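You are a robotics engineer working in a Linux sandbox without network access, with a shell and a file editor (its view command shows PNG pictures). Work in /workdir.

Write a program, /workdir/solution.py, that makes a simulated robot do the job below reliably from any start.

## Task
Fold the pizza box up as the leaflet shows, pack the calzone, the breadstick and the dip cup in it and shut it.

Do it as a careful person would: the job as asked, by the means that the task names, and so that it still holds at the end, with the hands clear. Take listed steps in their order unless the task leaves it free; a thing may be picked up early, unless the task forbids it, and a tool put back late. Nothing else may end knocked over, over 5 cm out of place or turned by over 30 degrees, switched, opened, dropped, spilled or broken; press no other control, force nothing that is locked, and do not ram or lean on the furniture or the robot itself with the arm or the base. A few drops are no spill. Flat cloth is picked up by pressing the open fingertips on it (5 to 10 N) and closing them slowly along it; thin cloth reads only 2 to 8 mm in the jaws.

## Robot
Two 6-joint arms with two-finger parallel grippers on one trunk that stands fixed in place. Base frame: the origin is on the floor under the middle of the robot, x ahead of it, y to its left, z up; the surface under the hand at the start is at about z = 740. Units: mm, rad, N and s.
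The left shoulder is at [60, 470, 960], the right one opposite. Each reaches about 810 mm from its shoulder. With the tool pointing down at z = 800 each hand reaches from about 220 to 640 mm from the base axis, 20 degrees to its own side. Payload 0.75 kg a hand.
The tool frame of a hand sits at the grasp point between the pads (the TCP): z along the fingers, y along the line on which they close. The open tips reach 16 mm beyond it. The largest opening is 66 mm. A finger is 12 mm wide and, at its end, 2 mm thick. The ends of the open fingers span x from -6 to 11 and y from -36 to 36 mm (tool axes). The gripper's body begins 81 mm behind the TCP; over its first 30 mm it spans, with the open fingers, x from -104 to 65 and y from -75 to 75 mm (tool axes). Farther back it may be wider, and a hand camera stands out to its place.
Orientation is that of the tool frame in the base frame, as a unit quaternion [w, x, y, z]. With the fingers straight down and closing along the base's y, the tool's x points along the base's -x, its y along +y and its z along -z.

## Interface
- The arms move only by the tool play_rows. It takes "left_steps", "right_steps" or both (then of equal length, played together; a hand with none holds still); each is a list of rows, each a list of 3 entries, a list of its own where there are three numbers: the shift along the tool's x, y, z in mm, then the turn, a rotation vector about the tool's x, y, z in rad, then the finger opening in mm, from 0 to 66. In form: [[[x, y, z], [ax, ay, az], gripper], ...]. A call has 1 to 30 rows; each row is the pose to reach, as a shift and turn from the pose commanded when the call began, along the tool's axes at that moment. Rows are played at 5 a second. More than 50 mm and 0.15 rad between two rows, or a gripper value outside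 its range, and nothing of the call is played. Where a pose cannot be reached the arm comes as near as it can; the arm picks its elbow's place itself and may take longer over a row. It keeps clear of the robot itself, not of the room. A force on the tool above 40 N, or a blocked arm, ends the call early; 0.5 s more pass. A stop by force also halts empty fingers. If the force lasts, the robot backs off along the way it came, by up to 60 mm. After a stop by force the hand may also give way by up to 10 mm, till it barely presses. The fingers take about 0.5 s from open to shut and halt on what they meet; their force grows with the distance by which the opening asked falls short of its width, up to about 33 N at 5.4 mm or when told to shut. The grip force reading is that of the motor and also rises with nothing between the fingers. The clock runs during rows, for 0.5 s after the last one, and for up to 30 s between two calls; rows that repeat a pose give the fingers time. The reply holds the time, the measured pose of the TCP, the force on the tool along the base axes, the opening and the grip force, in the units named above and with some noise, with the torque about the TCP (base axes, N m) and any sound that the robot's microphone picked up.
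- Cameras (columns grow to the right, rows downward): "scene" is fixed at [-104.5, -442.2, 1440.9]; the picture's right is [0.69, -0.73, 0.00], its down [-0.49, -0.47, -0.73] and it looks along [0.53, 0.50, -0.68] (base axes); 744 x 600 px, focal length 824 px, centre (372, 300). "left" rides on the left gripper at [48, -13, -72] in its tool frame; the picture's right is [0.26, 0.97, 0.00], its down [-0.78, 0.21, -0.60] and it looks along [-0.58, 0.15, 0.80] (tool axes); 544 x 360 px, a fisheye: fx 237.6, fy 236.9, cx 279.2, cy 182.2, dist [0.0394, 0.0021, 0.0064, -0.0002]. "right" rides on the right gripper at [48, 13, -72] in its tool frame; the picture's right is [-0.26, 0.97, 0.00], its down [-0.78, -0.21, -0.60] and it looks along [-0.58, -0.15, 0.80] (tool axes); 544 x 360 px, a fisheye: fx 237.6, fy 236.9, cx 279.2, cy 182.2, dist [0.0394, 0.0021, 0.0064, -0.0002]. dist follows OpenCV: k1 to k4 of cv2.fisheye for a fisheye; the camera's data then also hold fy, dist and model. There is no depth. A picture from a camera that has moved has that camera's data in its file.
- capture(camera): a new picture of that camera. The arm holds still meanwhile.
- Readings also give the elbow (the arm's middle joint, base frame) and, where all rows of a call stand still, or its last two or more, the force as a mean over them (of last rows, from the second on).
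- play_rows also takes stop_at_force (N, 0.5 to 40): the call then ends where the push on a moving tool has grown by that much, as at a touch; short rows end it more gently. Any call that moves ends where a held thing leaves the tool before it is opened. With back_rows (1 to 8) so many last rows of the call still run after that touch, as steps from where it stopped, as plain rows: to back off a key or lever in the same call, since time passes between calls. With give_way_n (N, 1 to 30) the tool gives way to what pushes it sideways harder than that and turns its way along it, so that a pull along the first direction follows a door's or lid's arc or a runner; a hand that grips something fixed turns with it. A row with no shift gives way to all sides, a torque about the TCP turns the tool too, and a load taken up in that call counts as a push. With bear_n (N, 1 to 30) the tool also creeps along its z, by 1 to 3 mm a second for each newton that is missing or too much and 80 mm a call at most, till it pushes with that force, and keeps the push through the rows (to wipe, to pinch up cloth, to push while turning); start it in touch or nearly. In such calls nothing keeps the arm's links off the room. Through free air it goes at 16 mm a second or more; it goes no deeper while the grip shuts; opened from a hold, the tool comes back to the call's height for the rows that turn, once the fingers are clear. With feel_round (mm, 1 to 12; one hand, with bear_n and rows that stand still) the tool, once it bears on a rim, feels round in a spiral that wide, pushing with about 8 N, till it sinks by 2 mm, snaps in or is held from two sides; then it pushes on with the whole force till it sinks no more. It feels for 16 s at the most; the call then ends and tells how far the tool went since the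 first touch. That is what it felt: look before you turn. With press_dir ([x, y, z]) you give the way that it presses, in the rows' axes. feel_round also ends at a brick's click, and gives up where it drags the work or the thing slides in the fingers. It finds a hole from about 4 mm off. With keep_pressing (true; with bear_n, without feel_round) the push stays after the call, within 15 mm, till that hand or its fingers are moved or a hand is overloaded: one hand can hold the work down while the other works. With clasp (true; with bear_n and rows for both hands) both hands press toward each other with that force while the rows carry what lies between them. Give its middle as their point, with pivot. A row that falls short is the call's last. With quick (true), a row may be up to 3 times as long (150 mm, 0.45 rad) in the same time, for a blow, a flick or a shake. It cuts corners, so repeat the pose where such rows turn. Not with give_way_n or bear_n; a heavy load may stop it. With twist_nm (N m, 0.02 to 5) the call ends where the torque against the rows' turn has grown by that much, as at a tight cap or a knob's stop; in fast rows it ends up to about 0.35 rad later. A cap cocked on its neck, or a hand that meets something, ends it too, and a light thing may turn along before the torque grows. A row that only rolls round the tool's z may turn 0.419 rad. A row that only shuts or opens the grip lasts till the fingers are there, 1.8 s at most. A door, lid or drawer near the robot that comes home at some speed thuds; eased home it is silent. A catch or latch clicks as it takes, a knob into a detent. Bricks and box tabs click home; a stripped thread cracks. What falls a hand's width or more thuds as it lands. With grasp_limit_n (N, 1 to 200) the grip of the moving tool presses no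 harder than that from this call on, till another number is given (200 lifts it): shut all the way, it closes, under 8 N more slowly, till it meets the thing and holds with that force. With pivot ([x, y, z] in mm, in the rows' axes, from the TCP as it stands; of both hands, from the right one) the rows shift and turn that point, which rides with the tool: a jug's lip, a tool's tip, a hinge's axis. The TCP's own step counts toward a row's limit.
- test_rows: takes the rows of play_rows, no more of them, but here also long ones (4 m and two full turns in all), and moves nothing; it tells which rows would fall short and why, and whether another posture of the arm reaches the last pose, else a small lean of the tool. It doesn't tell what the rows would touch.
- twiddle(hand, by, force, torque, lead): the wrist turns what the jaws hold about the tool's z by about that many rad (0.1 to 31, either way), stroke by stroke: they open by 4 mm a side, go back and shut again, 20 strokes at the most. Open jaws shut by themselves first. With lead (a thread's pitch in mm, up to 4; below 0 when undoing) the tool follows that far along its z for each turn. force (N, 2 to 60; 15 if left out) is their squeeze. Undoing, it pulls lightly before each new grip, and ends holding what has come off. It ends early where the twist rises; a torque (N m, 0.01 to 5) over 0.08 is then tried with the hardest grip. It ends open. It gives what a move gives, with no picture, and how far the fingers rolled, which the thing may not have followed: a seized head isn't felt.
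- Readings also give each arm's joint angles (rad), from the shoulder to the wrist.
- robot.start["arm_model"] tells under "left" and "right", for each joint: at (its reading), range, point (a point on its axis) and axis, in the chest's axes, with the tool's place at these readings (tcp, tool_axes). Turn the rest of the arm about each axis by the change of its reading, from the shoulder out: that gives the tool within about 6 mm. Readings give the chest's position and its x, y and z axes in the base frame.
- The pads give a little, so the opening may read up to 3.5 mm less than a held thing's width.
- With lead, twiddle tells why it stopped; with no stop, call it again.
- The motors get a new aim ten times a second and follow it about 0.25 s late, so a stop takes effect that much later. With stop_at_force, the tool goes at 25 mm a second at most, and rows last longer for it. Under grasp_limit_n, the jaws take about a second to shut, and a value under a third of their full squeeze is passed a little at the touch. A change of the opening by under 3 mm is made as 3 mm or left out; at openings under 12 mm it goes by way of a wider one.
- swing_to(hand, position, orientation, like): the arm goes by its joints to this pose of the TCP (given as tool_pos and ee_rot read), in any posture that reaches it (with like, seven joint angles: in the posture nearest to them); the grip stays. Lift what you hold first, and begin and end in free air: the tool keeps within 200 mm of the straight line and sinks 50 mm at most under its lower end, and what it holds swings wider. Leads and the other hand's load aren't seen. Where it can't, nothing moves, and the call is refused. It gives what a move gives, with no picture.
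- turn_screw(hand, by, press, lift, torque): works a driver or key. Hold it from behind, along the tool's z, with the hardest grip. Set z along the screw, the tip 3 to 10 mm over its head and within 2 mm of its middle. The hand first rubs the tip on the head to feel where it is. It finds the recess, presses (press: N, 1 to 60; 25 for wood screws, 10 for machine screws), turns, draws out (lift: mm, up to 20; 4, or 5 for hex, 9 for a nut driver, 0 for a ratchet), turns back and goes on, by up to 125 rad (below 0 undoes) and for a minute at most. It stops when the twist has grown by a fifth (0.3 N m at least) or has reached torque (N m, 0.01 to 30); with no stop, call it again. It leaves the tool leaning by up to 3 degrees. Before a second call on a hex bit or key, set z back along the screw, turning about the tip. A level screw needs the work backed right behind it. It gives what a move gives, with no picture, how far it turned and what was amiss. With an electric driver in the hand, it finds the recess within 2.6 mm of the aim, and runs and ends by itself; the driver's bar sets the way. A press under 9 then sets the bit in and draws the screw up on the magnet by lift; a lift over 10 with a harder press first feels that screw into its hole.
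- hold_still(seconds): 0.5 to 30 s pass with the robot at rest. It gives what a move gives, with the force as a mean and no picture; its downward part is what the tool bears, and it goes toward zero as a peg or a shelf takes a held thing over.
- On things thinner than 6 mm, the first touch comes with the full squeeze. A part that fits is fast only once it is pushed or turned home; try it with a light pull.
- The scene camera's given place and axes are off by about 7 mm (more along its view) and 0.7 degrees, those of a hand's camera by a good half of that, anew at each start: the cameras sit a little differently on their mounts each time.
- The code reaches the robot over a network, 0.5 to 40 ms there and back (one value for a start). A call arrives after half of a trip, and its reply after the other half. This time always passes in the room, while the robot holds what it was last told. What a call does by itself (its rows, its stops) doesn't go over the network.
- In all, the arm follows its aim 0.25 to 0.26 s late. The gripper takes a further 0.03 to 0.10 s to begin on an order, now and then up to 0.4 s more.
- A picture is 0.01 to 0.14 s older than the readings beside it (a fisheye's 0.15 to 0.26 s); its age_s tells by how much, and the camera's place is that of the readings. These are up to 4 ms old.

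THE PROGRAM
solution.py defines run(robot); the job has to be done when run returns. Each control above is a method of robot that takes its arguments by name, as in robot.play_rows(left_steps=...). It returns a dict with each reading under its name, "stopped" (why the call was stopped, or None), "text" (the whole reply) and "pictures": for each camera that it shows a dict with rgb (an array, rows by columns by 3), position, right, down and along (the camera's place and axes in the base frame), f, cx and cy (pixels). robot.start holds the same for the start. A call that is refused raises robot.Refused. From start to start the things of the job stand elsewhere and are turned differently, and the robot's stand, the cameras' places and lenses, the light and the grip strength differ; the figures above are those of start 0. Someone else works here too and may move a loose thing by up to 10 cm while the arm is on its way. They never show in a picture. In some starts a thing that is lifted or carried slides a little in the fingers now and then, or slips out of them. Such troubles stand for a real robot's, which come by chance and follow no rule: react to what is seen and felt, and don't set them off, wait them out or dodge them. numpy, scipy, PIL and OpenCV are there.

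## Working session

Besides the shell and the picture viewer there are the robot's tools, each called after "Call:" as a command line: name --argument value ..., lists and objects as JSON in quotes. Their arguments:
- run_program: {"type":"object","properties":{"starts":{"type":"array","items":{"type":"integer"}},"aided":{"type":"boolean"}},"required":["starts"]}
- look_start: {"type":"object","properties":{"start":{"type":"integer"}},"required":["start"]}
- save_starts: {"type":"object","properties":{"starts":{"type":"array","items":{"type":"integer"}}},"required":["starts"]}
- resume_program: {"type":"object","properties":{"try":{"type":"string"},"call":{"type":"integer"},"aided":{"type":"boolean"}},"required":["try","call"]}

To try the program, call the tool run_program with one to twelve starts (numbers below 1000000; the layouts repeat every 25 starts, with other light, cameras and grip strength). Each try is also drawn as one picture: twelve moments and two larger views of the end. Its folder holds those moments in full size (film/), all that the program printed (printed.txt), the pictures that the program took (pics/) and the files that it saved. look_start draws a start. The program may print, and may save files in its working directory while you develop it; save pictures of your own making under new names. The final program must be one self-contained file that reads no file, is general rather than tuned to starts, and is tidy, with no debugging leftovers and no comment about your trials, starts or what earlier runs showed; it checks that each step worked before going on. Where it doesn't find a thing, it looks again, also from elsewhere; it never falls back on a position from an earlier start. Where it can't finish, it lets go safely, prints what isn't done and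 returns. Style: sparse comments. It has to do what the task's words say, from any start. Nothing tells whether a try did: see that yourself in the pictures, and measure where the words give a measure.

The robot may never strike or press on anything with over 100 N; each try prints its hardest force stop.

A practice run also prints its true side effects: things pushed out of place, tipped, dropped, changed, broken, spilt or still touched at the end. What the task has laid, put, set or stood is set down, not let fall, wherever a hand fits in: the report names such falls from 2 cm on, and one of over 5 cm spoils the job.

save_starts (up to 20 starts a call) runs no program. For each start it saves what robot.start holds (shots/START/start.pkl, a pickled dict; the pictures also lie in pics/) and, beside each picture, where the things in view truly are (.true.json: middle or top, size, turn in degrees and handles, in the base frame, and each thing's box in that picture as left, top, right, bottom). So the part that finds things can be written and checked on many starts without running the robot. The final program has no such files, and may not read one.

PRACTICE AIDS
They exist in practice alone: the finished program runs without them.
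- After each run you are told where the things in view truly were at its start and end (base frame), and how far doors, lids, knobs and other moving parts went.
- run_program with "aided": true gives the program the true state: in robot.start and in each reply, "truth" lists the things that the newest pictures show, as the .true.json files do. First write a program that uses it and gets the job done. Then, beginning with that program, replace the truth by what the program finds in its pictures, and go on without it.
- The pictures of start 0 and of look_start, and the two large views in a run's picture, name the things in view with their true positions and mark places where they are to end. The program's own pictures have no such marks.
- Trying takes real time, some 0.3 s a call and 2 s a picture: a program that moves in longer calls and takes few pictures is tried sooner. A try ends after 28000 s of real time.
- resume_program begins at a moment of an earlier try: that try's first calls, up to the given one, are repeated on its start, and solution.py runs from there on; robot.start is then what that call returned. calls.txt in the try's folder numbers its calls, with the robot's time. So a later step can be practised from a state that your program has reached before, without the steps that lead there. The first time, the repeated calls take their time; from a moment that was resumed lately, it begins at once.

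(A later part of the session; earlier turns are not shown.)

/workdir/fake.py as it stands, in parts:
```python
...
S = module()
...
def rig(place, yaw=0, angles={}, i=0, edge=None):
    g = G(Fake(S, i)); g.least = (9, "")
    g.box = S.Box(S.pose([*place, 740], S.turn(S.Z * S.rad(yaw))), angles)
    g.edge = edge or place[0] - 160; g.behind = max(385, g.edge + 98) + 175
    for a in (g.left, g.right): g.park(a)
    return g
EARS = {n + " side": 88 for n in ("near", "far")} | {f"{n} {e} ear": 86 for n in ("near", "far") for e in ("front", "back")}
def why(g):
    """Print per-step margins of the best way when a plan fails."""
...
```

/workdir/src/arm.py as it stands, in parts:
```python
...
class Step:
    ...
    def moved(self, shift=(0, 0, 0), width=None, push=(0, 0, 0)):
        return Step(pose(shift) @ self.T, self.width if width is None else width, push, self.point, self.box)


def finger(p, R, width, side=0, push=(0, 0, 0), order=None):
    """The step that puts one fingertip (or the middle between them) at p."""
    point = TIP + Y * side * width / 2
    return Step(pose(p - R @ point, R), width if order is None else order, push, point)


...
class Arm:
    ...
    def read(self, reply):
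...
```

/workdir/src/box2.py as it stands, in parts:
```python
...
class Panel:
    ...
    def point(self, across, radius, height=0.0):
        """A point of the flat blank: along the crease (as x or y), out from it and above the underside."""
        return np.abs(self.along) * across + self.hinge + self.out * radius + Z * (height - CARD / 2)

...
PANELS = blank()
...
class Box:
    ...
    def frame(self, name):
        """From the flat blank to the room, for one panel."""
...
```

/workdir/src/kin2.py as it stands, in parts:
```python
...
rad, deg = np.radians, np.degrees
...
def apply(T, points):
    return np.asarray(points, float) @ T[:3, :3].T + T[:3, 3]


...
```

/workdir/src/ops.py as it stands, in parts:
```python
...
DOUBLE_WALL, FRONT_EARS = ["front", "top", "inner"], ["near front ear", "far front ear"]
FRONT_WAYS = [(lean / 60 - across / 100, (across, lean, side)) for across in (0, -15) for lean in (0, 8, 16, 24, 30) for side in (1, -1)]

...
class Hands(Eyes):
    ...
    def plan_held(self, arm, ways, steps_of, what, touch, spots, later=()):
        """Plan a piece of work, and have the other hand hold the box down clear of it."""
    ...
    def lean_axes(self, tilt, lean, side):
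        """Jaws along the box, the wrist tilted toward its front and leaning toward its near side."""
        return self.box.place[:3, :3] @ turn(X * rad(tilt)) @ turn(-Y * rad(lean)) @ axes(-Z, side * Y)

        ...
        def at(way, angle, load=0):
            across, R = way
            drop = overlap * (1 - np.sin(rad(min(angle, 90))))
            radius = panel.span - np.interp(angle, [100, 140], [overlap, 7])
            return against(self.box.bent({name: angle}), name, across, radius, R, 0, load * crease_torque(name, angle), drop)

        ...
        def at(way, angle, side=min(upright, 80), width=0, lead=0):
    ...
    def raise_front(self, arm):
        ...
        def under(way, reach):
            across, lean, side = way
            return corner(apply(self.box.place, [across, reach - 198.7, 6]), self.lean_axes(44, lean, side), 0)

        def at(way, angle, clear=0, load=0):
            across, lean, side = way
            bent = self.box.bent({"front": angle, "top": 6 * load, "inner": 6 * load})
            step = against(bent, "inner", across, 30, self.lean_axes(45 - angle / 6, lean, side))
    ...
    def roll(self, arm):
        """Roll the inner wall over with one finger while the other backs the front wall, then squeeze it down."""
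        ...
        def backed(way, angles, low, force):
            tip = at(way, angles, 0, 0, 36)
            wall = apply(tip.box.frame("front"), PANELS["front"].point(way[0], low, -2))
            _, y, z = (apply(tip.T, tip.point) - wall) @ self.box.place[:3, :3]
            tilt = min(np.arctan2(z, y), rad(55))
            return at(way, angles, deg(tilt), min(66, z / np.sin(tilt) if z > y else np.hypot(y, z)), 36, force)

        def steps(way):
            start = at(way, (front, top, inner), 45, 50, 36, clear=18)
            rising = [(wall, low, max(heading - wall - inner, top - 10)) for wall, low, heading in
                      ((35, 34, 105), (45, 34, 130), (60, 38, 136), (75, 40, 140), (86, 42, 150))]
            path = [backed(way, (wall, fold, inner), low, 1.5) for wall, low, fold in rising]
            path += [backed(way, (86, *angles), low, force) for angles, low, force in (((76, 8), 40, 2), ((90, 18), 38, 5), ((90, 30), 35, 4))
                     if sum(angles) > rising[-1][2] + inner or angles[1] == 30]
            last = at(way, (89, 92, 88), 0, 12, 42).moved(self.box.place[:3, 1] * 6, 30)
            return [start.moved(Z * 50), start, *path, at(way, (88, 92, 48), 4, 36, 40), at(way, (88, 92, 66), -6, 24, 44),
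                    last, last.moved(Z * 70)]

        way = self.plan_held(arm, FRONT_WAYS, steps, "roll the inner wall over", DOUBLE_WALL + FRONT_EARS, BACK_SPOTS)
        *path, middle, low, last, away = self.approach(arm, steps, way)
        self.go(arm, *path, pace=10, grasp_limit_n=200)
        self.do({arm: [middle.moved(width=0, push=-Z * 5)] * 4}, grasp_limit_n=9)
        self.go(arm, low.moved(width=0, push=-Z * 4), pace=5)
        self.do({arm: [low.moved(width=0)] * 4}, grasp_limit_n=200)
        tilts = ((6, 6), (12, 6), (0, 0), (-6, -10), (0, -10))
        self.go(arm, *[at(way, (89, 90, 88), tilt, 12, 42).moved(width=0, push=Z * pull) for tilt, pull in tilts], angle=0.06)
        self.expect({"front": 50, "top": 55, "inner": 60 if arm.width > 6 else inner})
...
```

```bash
cd /workdir; python3 - <<'E'
p='/workdir/src/ops.py'; s=open(p).read()
s=s.replace('''            across, lean, side = way
            bent = self.box.bent(dict(zip(DOUBLE_WALL, angles)))
            F = bent.frame("inner")
            spot = apply(F, PANELS["inner"].point(across, radius, -1 - clear))
            step = finger(spot, self.lean_axes(tilt, lean, side), width, side, F[:3, 2] * force)
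''','''            across, lean, side, _ = way
            bent = self.box.bent(dict(zip(DOUBLE_WALL, angles)))
            F = bent.frame("inner")
            spot = apply(F, PANELS["inner"].point(across, radius, -1 - clear))
            step = finger(spot, self.lean_axes(tilt, np.interp(tilt, [12, 40], [lean, 0]), side), width, side, F[:3, 2] * force)
''').replace("tilt = min(np.arctan2(z, y), rad(55))","tilt = min(np.arctan2(z, y), rad(way[3]))")
s=s.replace('''        way = self.plan_held(arm, FRONT_WAYS, steps, "roll the''','''        ways = [(cost + (55 - steepest) / 20, (*way, steepest)) for cost, way in FRONT_WAYS for steepest in (55, 50, 45)]
        way = self.plan_held(arm, ways, steps, "roll the''')
s=s.replace("for across in (0, -15) for lean in (0, 8, 16, 24, 30) for side","for across in (0, -15, -30) for lean in (0, 8, 16, 22, 28) for side")
s=s.replace("last = at(way, (89, 92, 88), 0, 12, 42).moved(self.box.place[:3, 1] * 6, 30)","last = at(way, (89, 92, 88), 0, 12, 40).moved(self.box.place[:3, 1] * 7, 30)")
open(p,'w').write(s)
E
python3 - <<'E'
from fake import *
for place,yaw in (((385,60),0),((385,100),0),((423,60),0),((423,100),0),((385,140),3),((385,150),-3),((400,170),-4)):
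    print(place,yaw)
    g=rig(place,yaw,EARS|{"front":14,"top":54},edge=325 if place[0]>420 else 224); why(g)
    try:
        g.roll(g.right)
    except S.Stuck as e: print(e)
E
```

```text
(385, 60) 0
   r roll the inner wall over: merit 0.95 tilt 45 [0, 0, 1, 55]
   l hold the box: merit 0.95 tilt 44 [(0, 60)]
(385, 100) 0
   r roll the inner wall over: merit 0.98 tilt 45 [-15, 16, 1, 55]
   l hold the box: merit 0.95 tilt 44 [(0, 60)]
(423, 60) 0
   r roll the inner wall over: merit 1.00 tilt 45 [0, 16, 1, 55]
   l hold the box: merit 0.95 tilt 44 [(0, 60)]
(423, 100) 0
   r roll the inner wall over: merit 0.84 tilt 45 [-30, 22, 1, 55]
   l hold the box: merit 1.00 tilt 32 [(0, 20)]
(385, 140) 3
   r roll the inner wall over: merit 0.52 tilt 45 [-30, 28, 1, 55]
   l hold the box: merit 1.00 tilt 32 [(0, 20)]
(385, 150) -3
   roll the inner wall over -0.47 [-30, 28, -1, 55] [(11, -0.07, 11)]
   roll the inner wall over -0.47 [-30, 28, -1, 50] [(11, -0.07, 11)]
   roll the inner wall over -0.53 [-30, 28, 1, 55] [(11, -0.08, 12)]
the right arm finds no way to roll the inner wall over
(400, 170) -4
   roll the inner wall over -60.0 [0, 0, 1, 55] [(8, -9.0, -99), (9, -9.0, -99), (10, -9.0, -99), (11, -9.0, -99), (12, -9.0, -99), (13, -9.0, -99)]
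   roll the inner wall over -60.0 [0, 0, 1, 50] [(8, -9.0, -99), (9, -9.0, -99), (10, -9.0, -99), (11, -9.0, -99), (12, -9.0, -99), (13, -9.0, -99)]
   roll the inner wall over -60.0 [0, 0, 1, 45] [(8, -9.0, -99), (9, -9.0, -99), (10, -9.0, -99), (11, -9.0, -99), (12, -9.0, -99), (13, -9.0, -99)]
the right arm finds no way to roll the inner wall over
```

```bash
cd /workdir && ls && wc -l src/*.py && cat mk.sh lg.sh && cat src/job.py
```

```text
__pycache__
a_.py
avg.py
fake.py
last.sh
lg.sh
mk.sh
mont.py
pics
rect.py
runs
shots
solution.py
src
start0
t1.py
t2.py
t3.py
t4.py
tools.py
v
vt.py
   308 src/arm.py
    88 src/box.py
   144 src/box2.py
    47 src/dev.py
   160 src/dev2.py
    20 src/e1.py
    16 src/e10.py
     8 src/e11.py
    13 src/e12.py
    22 src/e13.py
     7 src/e14.py
    16 src/e15.py
    33 src/e16.py
     7 src/e17.py
    13 src/e18.py
    26 src/e19.py
    37 src/e2.py
     9 src/e20.py
    19 src/e21.py
     5 src/e22.py
     4 src/e23.py
     6 src/e24.py
     5 src/e25.py
    14 src/e26.py
     9 src/e27.py
     9 src/e28.py
     8 src/e29.py
    25 src/e3.py
     8 src/e30.py
    11 src/e31.py
     8 src/e32.py
     5 src/e33.py
    19 src/e4.py
    24 src/e5.py
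    27 src/e6.py
    51 src/e7.py
    19 src/e8.py
     5 src/e9.py
   173 src/eyes.py
   195 src/f1.py
   200 src/job.py
   117 src/kin.py
   115 src/kin2.py
    76 src/motion0.py
   139 src/motion1.py
   187 src/motion2.py
   538 src/ops.py
   485 src/ops_old.py
   139 src/view.py
  3619 total
#!/bin/bash
# ./mk.sh [LAST=n] [run call step]  -> dev build, optionally resuming
cd /workdir; for f in kin2 box2 arm view eyes ops job dev2; do cat src/$f.py; echo; echo; done > solution.py
if [[ $1 == LAST=* ]]; then echo $1 >> solution.py; shift; fi
if [ -n "$1" ]; then python3 - "$@" >> solution.py <<'P'
import sys,pickle,zlib,base64
run,call,step=sys.argv[1],int(sys.argv[2]),int(sys.argv[3])
f=open(f'/workdir/runs/{run}/states.pkl','rb')
while True:
    s=pickle.load(f)
    if s['calls']==call: break
print('RESUME=',repr((base64.b64encode(zlib.compress(pickle.dumps(s))).decode(),step)))
P
fi
python3 -m py_compile solution.py
#!/bin/bash
# ./lg.sh [run] : compact log
cd /workdir; d=${1:-$(ls -d runs/* | tail -1 | xargs basename)}; cut -c1-${W:-170} runs/$d/log.txt | grep -v " cal " | sed -E 's/([a-z_]+):[0-9]+/\1/'
TRAY = ["near side", "far side", *FRONT_EARS, *DOUBLE_WALL]


class Job(Hands):
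    """The leaflet's steps, each repeated until a look shows that it worked."""

    def __init__(self, robot):
        super().__init__(robot)
        self.ideal = None

    def back_off(self):
        """Let go with both hands and draw the fingers out along their own length."""
        for arm in sorted((self.left, self.right), key=lambda arm: np.any(arm.step.push)):
            if arm.at[2, 3] > TABLE + 170 and not np.any(arm.step.push):
                continue
            step = Step(arm.at, min(66, arm.width + 14))
            self.play({arm: [Step(arm.at, arm.width)] + [step] * 2}, grasp_limit_n=200)
            way = [step.moved(-s * step.T[:3, 2] + Z * s / 8) for s in np.arange(15, 121, 15)]
            while way and self.merit(arm, [step] + way, list(PANELS), NOTHING) < -1:
                way.pop()
            if way:
                self.play({arm: arm.line(way)})

    def until(self, what, done, act, look, tries=4):
        for _ in range(tries):
            if done():
                return
            try:
                act()
            except Again:
                self.back_off()
            except Stuck:
                self.back_off()
                if not self.settle(4):
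                    raise
            look()
        if not done():
            raise Stuck(f"could not {what}")

    def work_place(self):
        """The place nearest to the ideal one where the box stands on the table, clear of other things."""
        points = apply(inv(self.box.place), each(self.box.rim_frames(), RIM))
        points = points[points[:, 2] < 40, :2][::2]
        if self.box.angles["front"] < 20:
            points = np.vstack([points, [(-30, -212), (0, -212)]])
        ideal = np.array([max(self.ideal[0], self.edge + 98), self.ideal[1]])
        shifts = np.mgrid[0:41:10, -40:91:5].reshape(2, -1).T
        near = self.things[np.linalg.norm(self.things[:, :2] - ideal, axis=1) < 480, :2]
        room = np.array([cdist(points + ideal + shift, near).min(initial=99) for shift in shifts])
        return pose([*(ideal + shifts[np.argmin(np.linalg.norm(shifts, axis=1) + 8 * np.maximum(0, 14 - room))]), TABLE])

    def settle(self, tolerance=12):
        """Bring the box to its work place; False if it was there already."""
        for passes in range(7):
            goal = self.work_place()
            shift, angle = gap(self.box.place, goal)
            if shift < tolerance + passes and deg(angle) < 0.35 * (tolerance + passes):
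                return passes > 0
            both, straight = (self.right, self.left), pose(goal[:3, 3], self.box.place[:3, :3])
            moves = [(blend(self.box.place, goal, share), both) for share in (1, 0.5, 0.25)]
            moves.insert(1 if shift > tolerance else 3, (straight, both[1:]))
            for move in moves:
                try:
                    self.drag(*move)
                    break
                except Again:
                    self.back_off()
                    break
                except Stuck:
                    continue
            self.inspect(self.left)
        raise Stuck("the box does not slide to where the hands can work on it")

    def bend(self, name, least, act, also=(), tries=4):
        def look():
            self.inspect(self.left, {name: 40} | dict(also))

        self.until(f"fold the {name}", lambda: self.box.angles[name] >= least, act, look, tries)

    def lift(self, name, middle):
        self.bend(name, 28, lambda: self.pinch(self.left, name, middle), tries=6)

    def side_walls(self):
        self.settle()
        for name in ("near side", "far side"):
            self.lift(name, 0)
        for name in ("near side", "far side"):
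            ears = {name.replace("side", end + " ear"): 25 for end in ("front", "back")}

            def flatten():
                self.sweep(self.left, name, 165, 10, 13, FRONT_SPOTS)
                self.expect({ear: -33 for ear in ears})

            self.bend(name, 84, flatten, ears)

    def ears(self):
        for name in ("near back ear", "far back ear", "near front ear", "far front ear"):
            self.bend(name, 72, lambda: self.turn_ear(self.left, name), {PANELS[name].parent: 6})

    def front_wall(self):
        self.bend("front", 25, lambda: self.raise_front(self.right), {"top": 15, "inner": 12, "near side": 6})

    def inner_wall(self):
        def locked():
            return self.clicks >= before + 2

        def look():
            if not locked():
                self.inspect(self.right, {"front": 35, "top": 20, "inner": 35})

        def roll():
            self.settle()
            self.roll(self.right)

        def press():
            self.go(self.right, *self.press_front(self.right, next(spots), 25, (0, 8, 16, 24)))
            pressed.append(True)

        self.until("crease the wall's top", lambda: self.box.angles["top"] + self.box.angles["inner"] > 44,
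                   lambda: self.crease_top(self.right), lambda: self.inspect(self.left, {"front": 15, "top": 25}))
        self.ideal = (385, 100)
        before, spots, pressed = self.clicks, iter((0, -40, 40, 0, 0)), []
        self.until("roll the inner wall over", lambda: locked() or self.box.angles["front"] > 78, roll, look, 5)
        self.fixed = {name: 90 for name in TRAY}
        self.expect(self.fixed)
        self.let_go(self.left)
        self.until("lock the inner wall", lambda: pressed and locked(), press, lambda: self.inspect(self.right), 5)

    def wings_and_flap(self):
        self.settle()
        for name, middle in (("near wing", 245), ("far wing", 245), ("flap", 0)):
            self.lift(name, middle)
        for name in ("near wing", "far wing"):
            self.bend(name, 86, lambda: self.sweep(self.left, name, 178, 235, 10, FLOOR_SPOTS))
        tops = iter((120, 132, 144, 150))
        self.bend("flap", 54, lambda: self.sweep(self.left, "flap", next(tops), 0, 12, FLOOR_SPOTS))

    def back_wall(self):
        self.bend("back", 9, lambda: self.lift_lid(self.left), {"back": 15, "lid": 12})
        self.bend("back", 27, lambda: self.raise_back(self.left), {"back": 25, "lid": 20, "flap": 8})

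    def seek_food(self, food):
        """Look over the board and the box until all three things are seen."""
        found = {}
        self.let_go(self.right)
        board = self.things[np.abs(self.things[:, 1] + 180) < 200]
        board = board[board[:, 0] < self.behind + 200]
        places = [item.foot for item in food.values()] or [np.median(board, 0) if len(board) else np.array([450, -200, TABLE])]
        places += [self.box.place[:3, 3], *[np.array([x, y, TABLE]) for y in (-200, 0, -330) for x in (400, 600)]]
        for place in places:
            if any(np.linalg.norm(place - item.foot) < 40 for item in found.values()):
                continue
            points = place + np.mgrid[-120:121:60, -50:51:50, 0:1].reshape(3, -1).T
            found = self.find_food(self.view(self.right, points, place + Z * 270)) | found
            if len(found) == len(FOOD):
                return found
        raise Stuck("cannot see the " + " and the ".join(name for name in FOOD if name not in found))

    def pack(self):
        food, set_down = {}, set()

        def look():
            food.update(self.seek_food(food))

        def put_in(name):
            self.put_in(self.right, name, food)
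            food[name] = food[name]._replace(foot=apply(self.box.place, [*FOOD[name][1], CARD]))
            set_down.add(name)

        def inside(name):
            item = food[name]
            along = turn(Z * rad(item.heading))[:, 0] * (item.size[0] - item.size[1]) / 2
            ends = apply(inv(self.box.place), [item.foot + along, item.foot - along])[:, :2]
            return name in set_down and np.abs(ends).max() + item.size[1] / 2 < 80

        self.settle()
        self.park(self.left)
        look()
        for name in [*FOOD, *FOOD]:
            self.until(f"pack the {name}", lambda: inside(name), lambda: put_in(name), look, 6)

    def close(self):
        def done():
            return self.box.angles["back"] + self.box.angles["lid"] > 176 and self.box.angles["flap"] > 75

        def look():
            self.inspect(self.right, {"back": 12, "lid": 30, "flap": 20})

        self.inspect(self.left, {"back": 8, "lid": 8})
        self.until("shut the lid", done, self.shut, look)

    def begin(self):
        self.calibrate()
        self.ideal = (385, 215)
        self.behind = max(385, self.edge + 98) + 175


STEPS = [(Job.begin, "finding the box"), (Job.side_walls, "the side walls"), (Job.ears, "the ears"),
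         (Job.front_wall, "the front wall"), (Job.inner_wall, "the inner wall"), (Job.wings_and_flap, "the wings and the flap"),
         (Job.back_wall, "the back wall"), (Job.pack, "packing the food"), (Job.close, "shutting the lid")]
```

```bash
cd /workdir && cat src/ops.py
```

```text
FRONT_SPOTS = [(0, (0, -70)), (0.1, (0, -115)), (0.2, (0, -170)), (0.3, (55, -175)), (0.3, (-55, -175))]
FLOOR_SPOTS = [(0, (0, -25)), (0.2, (0, -10))]
WALL_SPOTS = [(0, (0, -114)), (0.3, (0, -108))]
BACK_SPOTS = [(0, (0, 20)), (0.3, (0, 40)), (0.6, (0, 60))]
DRAG_SPOTS = {"left": [(0, "lid", (0, 200)), (0.2, "lid", (0, 245)), (0.3, "base", (0, 45)), (0.4, "base", (40, 45))],
              "right": [(0, "base", (0, -40)), (0.1, "front", (0, -115)), (0.2, "inner", (0, -175)),
                        (0.3, "inner", (-55, -175)), (0.4, "near front ear", (-112, -118))],
              "alone": [(0, "base", (0, 45)), (0.2, "base", (0, 20)), (0.4, "lid", (0, 170))]}
DOUBLE_WALL, FRONT_EARS = ["front", "top", "inner"], ["near front ear", "far front ear"]
FRONT_WAYS = [(lean / 60 - across / 100, (across, lean, side)) for across in (0, -15, -30) for lean in (0, 8, 16, 22, 28) for side in (1, -1)]


def crease_torque(name, angle):
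    if not name.endswith("side"):
        return PANELS[name].length * 1.1
    splaying_ears = 250 * np.clip((angle - 130) / 12, 0, 1)
    return PANELS[name].length * (1.1 + 0.016 * max(angle, 0)) + splaying_ears


def springback(angle):
    """Where a crease comes to rest after it was bent so far."""
    return 0.55 * angle - 6


def leans(headings, tilts):
    return [(tilt, heading, leaning(heading, tilt, roll))
            for tilt in tilts for heading in headings for roll in ((0, 90, 180, 270) if tilt else (0,))]


class Pinch:
    """Poses in which one finger stands just inside a crease while the other bears on the panel's edge."""

    def __init__(self, box, name, across, lean, side):
        panel = PANELS[name]
        self.span, self.depth, self.side = panel.span, 8, side
        self.wide = min(66, self.span + self.depth + 9)
        self.out = box.place[:3, :3] @ panel.out
        self.foot = apply(box.place, panel.point(across, -self.depth, 1.5 + 6 * abs(np.sin(rad(lean)))))
        self.upright = turn(self.out * rad(lean)) @ axes(-Z, -side * self.out)

    def step(self, tilt, width, press=0, z=0, order=None, share=0, shove=0):
        R = turn(cross(self.out, Z) * rad(tilt)) @ self.upright
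        step = finger(self.foot + Z * z, R, width, self.side, -Z * press - self.out * shove, order)
        step.point = step.point - Y * self.side * width * share
        return step

    def heights(self, arm):
        """Of the inner and the outer fingertip."""
        return apply(arm.at, TIP + np.outer([1, -1], Y * self.side * arm.width / 2))[:, 2]


class Hands(Eyes):
    """The pieces of handwork. Each plans a way, looks from above its start, and then acts."""

    def plan(self, arm, ways, steps_of, what, touch=(), beside=None):
        way = self.choose(arm, ways, steps_of, touch, beside)
        if way is None:
            raise Stuck(f"the {arm.name} arm finds no way to {what}")
        return way

    def plan_held(self, arm, ways, steps_of, what, touch, spots, later=()):
        """Plan a piece of work, and have the other hand hold the box down clear of it."""
        other = self.other(arm)
        self.let_go(arm)
        way = self.choose(arm, ways, steps_of, touch) if np.any(other.step.push) else None
        if way is None:
            way = self.plan(arm, ways, steps_of, what, touch, NOTHING)
            self.hold(other, spots, self.swept(arm, steps_of(way)), later)
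        return way

    def approach(self, arm, steps_of, way):
        """Go to a way's first step; returns its steps for the box as it is seen from there."""
        thought = self.box.place
        self.travel(arm, steps_of(way)[0])
        self.glance(arm)
        shift, angle = gap(thought, self.box.place)
        if shift > 15 or angle > 0.1:
            raise Again("the box has moved")
        steps = steps_of(way)
        if gap(arm.step.T, steps[0].T)[0] > 30:
            self.travel(arm, steps[0])
        return steps

    def swept(self, arm, steps):
        balls = [arm.balls(arm.chain.solve(step.T), step.width) for step in steps]
        return [np.concatenate(part) for part in zip(*balls)]

    def expect(self, angles):
        self.box = self.box.bent(angles)

    def let_go(self, arm):
        if np.any(arm.step.push):
            self.go(arm, arm.step.moved(), arm.step.moved(Z * 45 - 45 * arm.step.T[:3, 2]))

    def take_card(self, arm, force):
        self.grip(arm, 0, grasp_limit_n=force)
        if not 0.8 < arm.width < 6:
            raise Again("the fingers missed the card")

    def lean_axes(self, tilt, lean, side):
        """Jaws along the box, the wrist tilted toward its front and leaning toward its near side."""
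        return self.box.place[:3, :3] @ turn(X * rad(tilt)) @ turn(-Y * rad(lean)) @ axes(-Z, side * Y)

    def press_ways(self, arm, spots):
        toward = -90 * arm.chain.sign + self.box.yaw
        return [(cost + abs(heading - toward) / 150 + abs(tilt - 44) / 60, (spot, R))
                for cost, spot in spots for tilt, heading, R in leans(toward + np.arange(-45, 46, 15), (20, 32, 44, 50))]

    def hold(self, arm, spots, beside, later=(), touch=(), force=20):
        def steps(way):
            step = corner(apply(self.box.place, [*way[0], 2]), way[1], 6)
            return [step.moved(Z * 40 - 55 * way[1][:, 2]), step] + [Step(step.T, 6, box=box) for box in later]

        self.let_go(arm)
        way = self.plan(arm, self.press_ways(arm, spots), steps, "hold the box", touch, beside)
        above, step, *_ = self.approach(arm, steps, way)
        self.go(arm, above, step.moved(Z * (22 if touch else 10)))
        self.go(arm, step, step.moved(push=-Z * force), pace=5)

    def drag(self, goal, arms, press=11):
        """Slide the box toward a place with the fingertips; it takes both hands to turn it."""
        def steps(way):
            first, last = (corner(apply(place, [*way[0], 2]), way[1], 6) for place in (self.box.place, goal))
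            first.box, last.box = self.box, Box(goal, self.box.angles)
            return [first.moved(Z * 70), first, last, last.moved(Z * 70)]

        ways, beside = {}, NOTHING
        for arm in (self.right, self.left):
            self.let_go(arm)
        for arm in arms:
            spots = [(cost, spot) for cost, name, spot in DRAG_SPOTS[arm.name if len(arms) == 2 else "alone"]
                     if apply(self.box.frame(name), [*spot, 0])[2] < TABLE + 3 and apply(self.box.place, [*spot, 0])[0] > self.edge + 15]
            ways[arm] = self.plan(arm, self.press_ways(arm, spots), steps, "slide the box", beside=beside)
            beside = self.swept(arm, steps(ways[arm])[1:2])
        if len(arms) == 2:
            self.travel(arms[0], steps(ways[arms[0]])[0])
        else:
            self.park(self.other(arms[0]))
        self.approach(arms[-1], steps, ways[arms[-1]])
        start, down = self.box.place, {arm: steps(ways[arm])[1] for arm in arms}
        self.do({arm: arm.line([down[arm].moved(Z * 8)]) for arm in arms})
        self.do({arm: arm.line([down[arm], down[arm].moved(push=-Z * press)], 4) for arm in arms})
        n = int(max(gap(down[arm].T, steps(ways[arm])[2].T)[0] for arm in arms) / 8) + 2
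        paths = {}
        for arm in arms:
            points = [apply(blend(start, goal, s), [*ways[arm][0], 0]) for s in np.linspace(0, 1, n)]
            push = press * (0.55 * unit(points[-1] - points[0] + 1e-6) - Z)
            paths[arm] = [down[arm].moved(p - points[0], push=push) for p in points]
        self.do(paths)
        self.box = Box(goal, self.box.angles)
        self.do({arm: arm.line([arm.step.moved(), arm.step.moved(Z * 70)]) for arm in arms})

    def level(self, arm, pinch):
        """Set both fingertips down and return the tilt at which both bear."""
        at, wide = pinch.step, pinch.wide
        self.go(arm, at(2, wide, z=70), at(2, wide, z=15), at(2, wide, z=5))
        self.go(arm, at(2, wide), at(2, wide, 12), pace=10)
        pinch.foot[2] = pinch.heights(arm)[0]
        low = -2.5
        if (pinch.foot + pinch.out * wide)[0] > self.edge + 12:
            self.go(arm, at(-7, wide, 12, z=3, share=1), angle=0.04)
            low = np.clip(deg((pinch.heights(arm)[1] - pinch.foot[2]) / wide) + 0.2, -3.7, -1.2)
        self.go(arm, at(low, wide, 14, share=0.4), angle=0.03)
        return low

    def pinch(self, arm, name, middle, press=18):
        """Fold a flat panel up with one hand, in stages: grip its edge, tilt the hand, let go."""
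        def steps(way):
            pinch = Pinch(self.box, name, *way)
            at, wide = pinch.step, pinch.wide
            return [at(0, wide, z=70), at(0, wide), at(26, wide), at(52, wide - 17)]

        self.let_go(arm)
        ways = [(abs(shift) / 150 + abs(lean) / 25, (middle + shift, lean, side))
                for shift in (0, 25, -25, 50 * (middle == 0)) for lean in (0, -7, 7, -14, 14) for side in (1, -1)]
        way = self.plan(arm, ways, steps, f"lift the {name}", [name], NOTHING)
        self.make_room(arm, steps(way))
        self.approach(arm, steps, way)
        pinch = Pinch(self.box, name, *way)
        at, wide = pinch.step, pinch.wide
        low = self.level(arm, pinch)
        rest = self.box.angles[name]
        for tilt in (24, 52, 44)[int(rest > 6) + int(rest > 22):]:
            guess = pinch.depth + pinch.span * np.cos(rad(rest)) - 1
            flat = low if rest < 20 else 0
            self.do({arm: [at(flat, guess, press, order=0, share=0.3, shove=5)] * 6}, grasp_limit_n=7)
            width = arm.width
            if width < guess - 12:
                raise Again("the finger slid over the edge")
            path = [at(flat, width, press, order=0, share=0.15, shove=5), at(6, width - 1, press, order=0, shove=5),
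                    at(tilt, width - tilt / 8, press, order=0, shove=5)]
            self.do({arm: path[:1] + arm.line(path, angle=0.12)}, grasp_limit_n=14)
            self.do({arm: [at(tilt, arm.width + 4, 12)]})
            self.go(arm, at(tilt - 10, wide, 12), at(flat, wide, 12, share=0.2), angle=0.12)
            rest = 0.55 * (rest + tilt - 5)
            self.expect({name: rest})
        self.go(arm, at(0, wide), at(0, wide, z=75))

    def make_room(self, arm, steps):
        other = self.other(arm)
        if self.apart(self.swept(arm, steps), other.balls(other.aim, other.step.width)) < 10:
            self.let_go(other)
            self.park(other)

    def sweep(self, arm, name, top, middle, overlap, spots):
        """Push a standing panel over to the given angle with the shut fingers."""
        first, panel = self.box.angles[name], PANELS[name]
        last = max(first, springback(top)) - 8

        def at(way, angle, load=0):
            across, R = way
            drop = overlap * (1 - np.sin(rad(min(angle, 90))))
            radius = panel.span - np.interp(angle, [100, 140], [overlap, 7])
            return against(self.box.bent({name: angle}), name, across, radius, R, 0, load * crease_torque(name, angle), drop)

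        def steps(way):
            start, end = beside(at(way, first), name, 10), beside(at(way, last), name, 10)
            return [start.moved(Z * 65), start, *[at(way, a) for a in np.linspace(first, top, 4)[1:]], end, end.moved(Z * 65)]

        stiff = name.endswith("side")
        ways = [(shift / 200 + tilt / 120, (middle + shift, R)) for shift in ((0, 30, 55) if stiff else (0,))
                for tilt, _, R in leans(self.box.yaw + np.arange(0, 360, 30), (0, 15, 28, 40))]
        way = self.plan_held(arm, ways, steps, f"fold the {name}", [name], spots)
        above, start, *_, end, away = self.approach(arm, steps, way)
        angles = np.linspace(first, 142 if stiff else top, int((top - first) / 20) + 2)
        path = [start, at(way, first)] + [at(way, a, min(1, 0.4 + (a - first) / 40)) for a in angles]
        self.go(arm, above, start, pace=15)
        self.do({arm: arm.line(path, 10) + path[-1:] * 2})
        load = 1
        for _ in range(10 * stiff):
            reach = apply(inv(self.box.place) @ arm.at, arm.step.point) - panel.hinge
            angle = deg(np.arctan2(reach[2], reach @ panel.out)) + 2
            if angle > top:
                break
            load += np.clip((30 - np.linalg.norm(arm.force)) / 40, -0.3, 0.3)
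            self.do({arm: [at(way, angle + 3, load)] * 4})
        self.expect({name: springback(top)})
        self.go(arm, *[at(way, a, load=0.3) for a in np.linspace(top, last, 5)[1:-1]], end, away, pace=20)

    def turn_ear(self, arm, name, top=168):
        """Take an ear by its upper edge and turn it in, well past square."""
        wall = PANELS[name].parent
        first, upright = self.box.angles[name], self.box.angles[wall]

        def at(way, angle, side=min(upright, 80), width=0, lead=0):
            sign, lean = way
            bent = self.box.bent({name: angle, wall: side})
            spot = apply(bent.frame(name), PANELS[name].point(125 * PANELS[wall].out[0], 36, CARD / 2))
            normal = bent.bent({name: angle + lead}).frame(name)[:3, 2]
            away = unit((spot - arm.chain.shoulder) * [1, 1, 0])
            step = finger(spot, axes(away * np.tan(rad(lean)) - Z, sign * normal), width)
            step.box = bent
            return step

        def steps(way):
            start, end = at(way, first, upright, 26), at(way, 86, 88, 16)
            return [start.moved(Z * 45), start, *[at(way, a) for a in np.linspace(first, top, 6)[1:]], end, end.moved(Z * 45)]

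        ways = [(lean / 20, (sign, lean)) for sign in (1, -1) for lean in (0, 4, 8, 12)]
        way = self.plan_held(arm, ways, steps, f"turn the {name} in", [name, wall], FRONT_SPOTS)
        above, start, *_, end, away = self.approach(arm, steps, way)
        self.go(arm, above, start, pace=15)
        self.take_card(arm, 22)
        path = [at(way, a, lead=np.interp(a - first, [0, 30], [0, 8])) for a in np.linspace(first, top, 12)]
        self.go(arm, *path, *[at(way, a, s) for a, s in ((140, 80), (112, 83), (86, 88))], angle=0.14)
        self.expect({name: 86})
        self.do({arm: [end] * 2 + arm.line([end, away])})

    def take_wall(self, arm, name, beside):
        """Grip a side wall from above."""
        def steps(way):
            across, lean, sign = way
            spot = apply(self.box.frame(name), PANELS[name].point(across, 26, CARD / 2))
            step = finger(spot, self.box.place[:3, :3] @ turn(-X * rad(lean)) @ axes(-Z, sign * X), 24)
            return [step.moved(Z * 60), step]

        ways = [((across + 10) / 100 + lean / 100, (across, lean, sign))
                for across in (-10, 10) for lean in (0, 15, 30, 42) for sign in (1, -1)]
        self.let_go(arm)
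        self.go(arm, *self.approach(arm, steps, self.plan(arm, ways, steps, f"grip the {name}", [name], beside)), pace=15)
        self.take_card(arm, 25)

    def raise_front(self, arm):
        """While the other hand lifts the box a little, get under the front panels and push them upright."""
        other = self.other(arm)

        def under(way, reach):
            across, lean, side = way
< truncated 95 characters > lean, side), 0)

        def at(way, angle, clear=0, load=0):
            across, lean, side = way
            bent = self.box.bent({"front": angle, "top": 6 * load, "inner": 6 * load})
            step = against(bent, "inner", across, 30, self.lean_axes(45 - angle / 6, lean, side))
            return step.moved(-clear * bent.place[:3, 1], push=bent.frame("inner")[:3, 2] * load * 1.5)

        def steps(way):
            start, end = under(way, -16), at(way, 45, 15)
            return [start.moved(Z * 60), start, at(way, 45), at(way, 89, load=1), end, end.moved(Z * 50)]

        self.let_go(arm)
        way = self.plan(arm, FRONT_WAYS, steps, "raise the front wall", DOUBLE_WALL, NOTHING)
        self.take_wall(other, "near side", self.swept(arm, steps(way)))
        above, start, _, _, end, away = self.approach(arm, steps, way)
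        self.go(arm, above, start, pace=15)
        held = other.step
        self.go(other, held.moved(Z * 30), pace=10)
        self.go(arm, under(way, 12), pace=8)
        self.do({other: other.line([held, held.moved(push=-Z * 12)], 8), arm: arm.line([at(way, 20)], 8)})
        self.go(arm, *[at(way, a, load=2 if a < 40 else 1) for a in np.linspace(30, 89, 5)], pace=12)
        self.go(arm, at(way, 70, load=0.4), at(way, 55), end, away, pace=20)
        self.expect({"front": 38, "top": 10})
        self.do({other: [held] + [held.moved(width=24)] * 2 + other.line([held.moved(Z * 60, 24)])[1:]})

    def crease_top(self, arm):
        """Bend the wall's top crease well past square; only then will the tabs sink into their slots."""
        other, forward = self.other(arm), -self.box.place[:3, 1]

        def at(way, angle, load=0):
            across, lean, side = way
            bent = self.box.bent({"front": 0, "top": angle, "inner": 8 * load})
            return against(bent, "inner", across, 24, self.lean_axes(47, lean, side), 0, 140 * load)

        def steps(way):
            start = at(way, 45).moved(45 * forward + Z * 8)
            return [start.moved(Z * 60), start, at(way, 45), at(way, 80, 1), at(way, 114, 1)]

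        self.let_go(arm)
        self.let_go(other)
        way = self.plan(arm, FRONT_WAYS, steps, "crease the wall's top", DOUBLE_WALL, NOTHING)
        self.make_room(arm, steps(way))
        above, start, under, *path = self.approach(arm, steps, way)
        self.go(arm, above, start, under, pace=15)
        self.hold(other, WALL_SPOTS, self.swept(arm, [under, *path]), [path[-1].box], ["front", "top"], 25)
        self.go(arm, *[at(way, a, 1) for a in (60, 75, 90, 102, 114)], at(way, 90, 0.5), at(way, 60), under, pace=8)
        self.expect({"front": 14, "top": 54})
        self.let_go(other)
        self.go(arm, start, above)

    def roll(self, arm):
        """Roll the inner wall over with one finger while the other backs the front wall, then squeeze it down."""
        front, top, inner = (self.box.angles[name] for name in DOUBLE_WALL)

        def at(way, angles, tilt, width, radius, force=0, clear=0):
            across, lean, side, _ = way
            bent = self.box.bent(dict(zip(DOUBLE_WALL, angles)))
            F = bent.frame("inner")
            spot = apply(F, PANELS["inner"].point(across, radius, -1 - clear))
            step = finger(spot, self.lean_axes(tilt, np.interp(tilt, [12, 40], [lean, 0]), side), width, side, F[:3, 2] * force)
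            step.box = bent
            return step

        def backed(way, angles, low, force):
            tip = at(way, angles, 0, 0, 36)
            wall = apply(tip.box.frame("front"), PANELS["front"].point(way[0], low, -2))
            _, y, z = (apply(tip.T, tip.point) - wall) @ self.box.place[:3, :3]
            tilt = min(np.arctan2(z, y), rad(way[3]))
            return at(way, angles, deg(tilt), min(66, z / np.sin(tilt) if z > y else np.hypot(y, z)), 36, force)

        def steps(way):
            start = at(way, (front, top, inner), 45, 50, 36, clear=18)
            rising = [(wall, low, max(heading - wall - inner, top - 10)) for wall, low, heading in
                      ((35, 34, 105), (45, 34, 130), (60, 38, 136), (75, 40, 140), (86, 42, 150))]
            path = [backed(way, (wall, fold, inner), low, 1.5) for wall, low, fold in rising]
            path += [backed(way, (86, *angles), low, force) for angles, low, force in (((76, 8), 40, 2), ((90, 18), 38, 5), ((90, 30), 35, 4))
                     if sum(angles) > rising[-1][2] + inner or angles[1] == 30]
            last = at(way, (89, 92, 88), 0, 12, 40).moved(self.box.place[:3, 1] * 7, 30)
            return [start.moved(Z * 50), start, *path, at(way, (88, 92, 48), 4, 36, 40), at(way, (88, 92, 66), -6, 24, 44),
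                    last, last.moved(Z * 70)]

        ways = [(cost + (55 - steepest) / 20, (*way, steepest)) for cost, way in FRONT_WAYS for steepest in (55, 50, 45)]
        way = self.plan_held(arm, ways, steps, "roll the inner wall over", DOUBLE_WALL + FRONT_EARS, BACK_SPOTS)
        *path, middle, low, last, away = self.approach(arm, steps, way)
        self.go(arm, *path, pace=10, grasp_limit_n=200)
        self.do({arm: [middle.moved(width=0, push=-Z * 5)] * 4}, grasp_limit_n=9)
        self.go(arm, low.moved(width=0, push=-Z * 4), pace=5)
        self.do({arm: [low.moved(width=0)] * 4}, grasp_limit_n=200)
        tilts = ((6, 6), (12, 6), (0, 0), (-6, -10), (0, -10))
        self.go(arm, *[at(way, (89, 90, 88), tilt, 12, 42).moved(width=0, push=Z * pull) for tilt, pull in tilts], angle=0.06)
        self.expect({"front": 50, "top": 55, "inner": 60 if arm.width > 6 else inner})
        self.do({arm: [arm.step.moved(width=arm.width + 5)]})
        self.go(arm, last, away)

    def press_front(self, arm, across, force, tilts, later=()):
        """Press on the front wall's top; returns the way back."""
        def steps(R):
            step = corner(apply(self.box.place, [across, -88, 54]), R, 30)
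            return [step.moved(Z * 25 - 50 * R[:, 2]), step] + [Step(step.T, 30, box=box) for box in later]

        ways = [(abs(tilt - tilts[0]) / 60, leaning(self.box.yaw - 90, tilt, roll)) for tilt in tilts for roll in (0, 180)]
        way = self.plan(arm, ways, steps, "press the front wall", DOUBLE_WALL, NOTHING)
        self.make_room(arm, steps(way))
        above, step, *_ = self.approach(arm, steps, way)
        self.go(arm, above, step.moved(Z * 8))
        self.go(arm, step, step.moved(push=-Z * force), pace=5)
        return [step.moved(), step.moved(Z * 6 - 40 * way[:, 2]), above]

    def lift_lid(self, arm):
        """Lift the lid by a wing, close to the back wall so that the wall's crease is the one that gives."""
        def at(way, back, width=0):
            lean, sign = way
            bent = self.box.bent({"back": back, "near wing": 90})
            spot = apply(bent.frame("near wing"), PANELS["near wing"].point(207, 24, CARD / 2))
            step = finger(spot, bent.place[:3, :3] @ turn(X * rad(back - lean)) @ axes(-Z, sign * X), width)
            step.box = bent
            return step

        def steps(way):
            start, end = at(way, self.box.angles["back"], 22), at(way, 22, 22)
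            return [start.moved(Z * 55), start, at(way, 55), end, end.moved(-55 * end.T[:3, 2])]

        ways = [(abs(lean - 25) / 50, (lean, sign)) for lean in (15, 25, 35) for sign in (1, -1)]
        way = self.plan_held(arm, ways, steps, "lift the lid", ["near wing"], FLOOR_SPOTS)
        above, start, _, end, away = self.approach(arm, steps, way)
        self.go(arm, above, start, pace=15)
        self.take_card(arm, 25)
        self.go(arm, *[at(way, a) for a in (10, 20, 30, 42, 55, 42, 30, 22)], pace=12)
        self.expect({"back": 14})
        self.do({arm: [end] * 2 + arm.line([end, away])})

    def raise_back(self, arm):
        """From behind, push the back wall upright and the lid over far enough to break its crease."""
        first, bent = self.box.angles["back"], self.box.angles["lid"]

        def at(way, back, lid=bent, clear=0):
            heading, side = way
            step = against(self.box.bent({"back": back, "lid": lid}), "lid", 0, 152, leaning(self.box.yaw + heading, 46, 90 * side))
            return step.moved(clear * self.box.place[:3, 1])

        def steps(way):
            start, end = at(way, first, clear=35), at(way, 37, 11, 35)
            return [start.moved(Z * 70), start, at(way, first), at(way, 55), at(way, 90), at(way, 90, 32), end, end.moved(Z * 70)]

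        ways = [((heading - 90) / 60, (heading, side)) for heading in (90, 105, 120) for side in (1, -1)]
        way = self.plan_held(arm, ways, steps, "raise the back wall", ["flap", "lid"], FLOOR_SPOTS, [self.box.bent({"back": 90, "lid": 32})])
        above, start, *_, end, away = self.approach(arm, steps, way)
        self.go(arm, above, start, pace=15)
        path = [at(way, a) for a in np.linspace(first, 90, 7)] + [at(way, 90, a) for a in (12, 24, 36)]
        self.go(arm, *path, *[at(way, b, l) for b, l in ((78, 28), (66, 22), (54, 16), (42, 11))], pace=15)
        self.expect({"back": 38, "lid": 12})
        self.go(arm, end, away)

    def put_in(self, arm, name, food):
        """Carry a thing to its place in the box and set it down."""
        (_, width), slot = FOOD[name]
        wide = min(66, width + 12)
        self.loose = np.array([(*(item.foot + s * turn(Z * rad(item.heading))[:, 0] + Z * 10), item.size[1] / 2)
                               for other, item in food.items() if other != name
                               for s in np.linspace(-0.5, 0.5, 5) * (item.size[0] - item.size[1])]).reshape(-1, 4)

        def steps(way):
            heading, spin, tilt, cant, roll = way
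            R = leaning(heading + food[name].heading, tilt)
            R = turn(cross(R[:, 1], Z) * rad(cant)) @ R @ turn(Z * rad(roll))
            rise = Z * (2.5 + 6 * np.sin(rad(tilt)) + wide / 2 * np.sin(rad(abs(cant))))
            take = finger(food[name].foot + rise, R, wide)
            put = finger(apply(self.box.place, [*slot, CARD]) + rise, turn(Z * rad(self.box.yaw + spin - heading - food[name].heading)) @ R, wide - 4)
            high = [step.moved(Z * (TABLE + 62 - foot)) for step, foot in ((take, food[name].foot[2]), (put, TABLE + CARD))]
            return [take.moved(Z * 25 - 45 * R[:, 2]), take, *high, put, put.moved(Z * 45 - 30 * put.T[:3, 2])]

        round_one = name == "dip cup"
        ways = [(tilt / 80 + abs(cant) / 20 + abs(spin + 90) / 200, (heading, spin, tilt, cant, roll))
                for heading in range(0, 360, 20 if round_one else 180) for spin in ((-90, -105, -120) if round_one else (-90,))
                for tilt in range(0, 46, 6) for cant in ((0,) if round_one else (0, 4, -4, 8, -8)) for roll in (0, 180)]
        way = self.plan(arm, ways, steps, f"pack the {name}")
        self.travel(arm, steps(way)[0])
        seen = self.find_food(self.snap(arm)).get(name)
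        if seen is None or np.linalg.norm((seen.foot - food[name].foot)[:2]) > 12:
            raise Again(f"the {name} has moved")
        across = steps(way)[1].T[:3, 1] * [1, 1, 0]
        food[name] = food[name]._replace(foot=food[name].foot + across * (across @ (seen.foot - food[name].foot)))
        above, take, lifted, over, put, away = steps(way)
        self.go(arm, above, take.moved(Z * 15), pace=20)
        self.go(arm, take, pace=6)
        self.grip(arm, 0, 4, grasp_limit_n=4)
        if not width - 12 < arm.width < width + 6:
            raise Again(f"the {name} is not in the fingers")
        self.go(arm, *[step.moved(width=0) for step in (lifted, over, put.moved(Z * 12))], pace=18)
        self.go(arm, put.moved(width=0), pace=4)
        if arm.width < width - 14:
            raise Again(f"the {name} slipped out")
        self.grip(arm, put.width)
        self.go(arm, put.moved(Z * 25), away, pace=15, grasp_limit_n=200)

    def shut(self):
        """The left hand brings the lid over and backs the box; the right tucks the flap in and presses the lid home."""
        L, R = self.left, self.right
        back, lid, flap = (self.box.angles[name] for name in ("back", "lid", "flap"))

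        def behind(side, back, lid, radius, clear=0, force=0):
            bent = self.box.bent({"back": back, "lid": lid})
            F = bent.frame("lid")
            step = finger(apply(F, PANELS["lid"].point(0, radius, -clear)), self.lean_axes(-42, 0, side), 64, -side, F[:3, 2] * force)
            step.box = bent
            return step

        def backing(side, lid, force=3, shove=0):
            step = behind(side, 90, lid, 47 / np.sin(rad(lid)) + 1.5 / np.tan(rad(lid)), 0, force)
            step.push = step.push - shove * self.box.place[:3, 1]
            return step

        def over(side):
            return [behind(side, back, lid, 160, 30), behind(side, back + 8, lid, 155, 6), behind(side, 70, lid + 4, 125, 2, 1),
                    behind(side, 89, lid + 10, 75, 2, 2), behind(side, 90, 35, 58, 1, 3), behind(side, 90, 50, 54, 1, 3), backing(side, 62)]

        def tucking(side, lid, flap, clear=0, force=0):
            bent = self.box.bent({"back": 90, "lid": lid, "flap": flap})
            F = bent.frame("flap")
            step = finger(apply(F, PANELS["flap"].point(0, 22, -clear - 1)), self.lean_axes(45, 0, side), 0, push=F[:3, 2] * force)
            step.box = bent
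            return step

        def tuck(side):
            return [tucking(side, 61, flap, 45), tucking(side, 61, flap, 4), tucking(side, 63, 85, 0, 2), tucking(side, 63, 114, 0, 3),
                    tucking(side, 69, 114, 0, 3), tucking(side, 75, 114, 0, 3), tucking(side, 80, 112, 0, 3)]

        sides, touch = [(0, 1), (0, -1)], ["lid", "flap", "back", "top", "inner", "front"]
        left = self.plan(L, sides, over, "bring the lid over", touch, NOTHING)
        right = self.plan(R, sides, tuck, "tuck the flap in", touch, self.swept(L, over(left)[-1:]))
        away = self.press_front(R, 0, 12, (40, 30, 48, 20), [over(left)[-1].box])
        start, *path = over(left)
        self.travel(L, start)
        self.go(L, *path, pace=12)
        self.box = path[-1].box
        self.go(R, *away, away[-1].moved(-30 * self.box.place[:3, 1]))
        start, *path = tuck(right)
        self.travel(R, start)
        for step in path:
            self.do({R: R.line([step], 8), L: L.line([backing(left, step.box.angles["lid"] + 1, 4, 2)], 2)})
        self.go(L, backing(left, 83, 7, 2), pace=5)
        self.go(R, R.step.moved(-25 * self.box.place[:3, 1] + Z * 10))
        self.go(L, backing(left, 87, 7), pace=4)
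        self.expect({"back": 90, "lid": 90, "flap": 90})
        top = corner(apply(self.box.place, [0, -62, 54]), self.lean_axes(40, 0, right), 0)
        self.go(R, R.step.moved(Z * 35), top.moved(Z * 25))
        self.go(R, top, top.moved(push=-Z * 2), pace=5)
        self.go(L, L.step.moved(), *[L.step.moved(Z * z + 15 * self.box.place[:3, 1]) for z in (15, 70)])
        self.go(R, top, top.moved(Z * 30), top.moved(Z * 90 - 100 * self.box.place[:3, 1]), pace=8)
```

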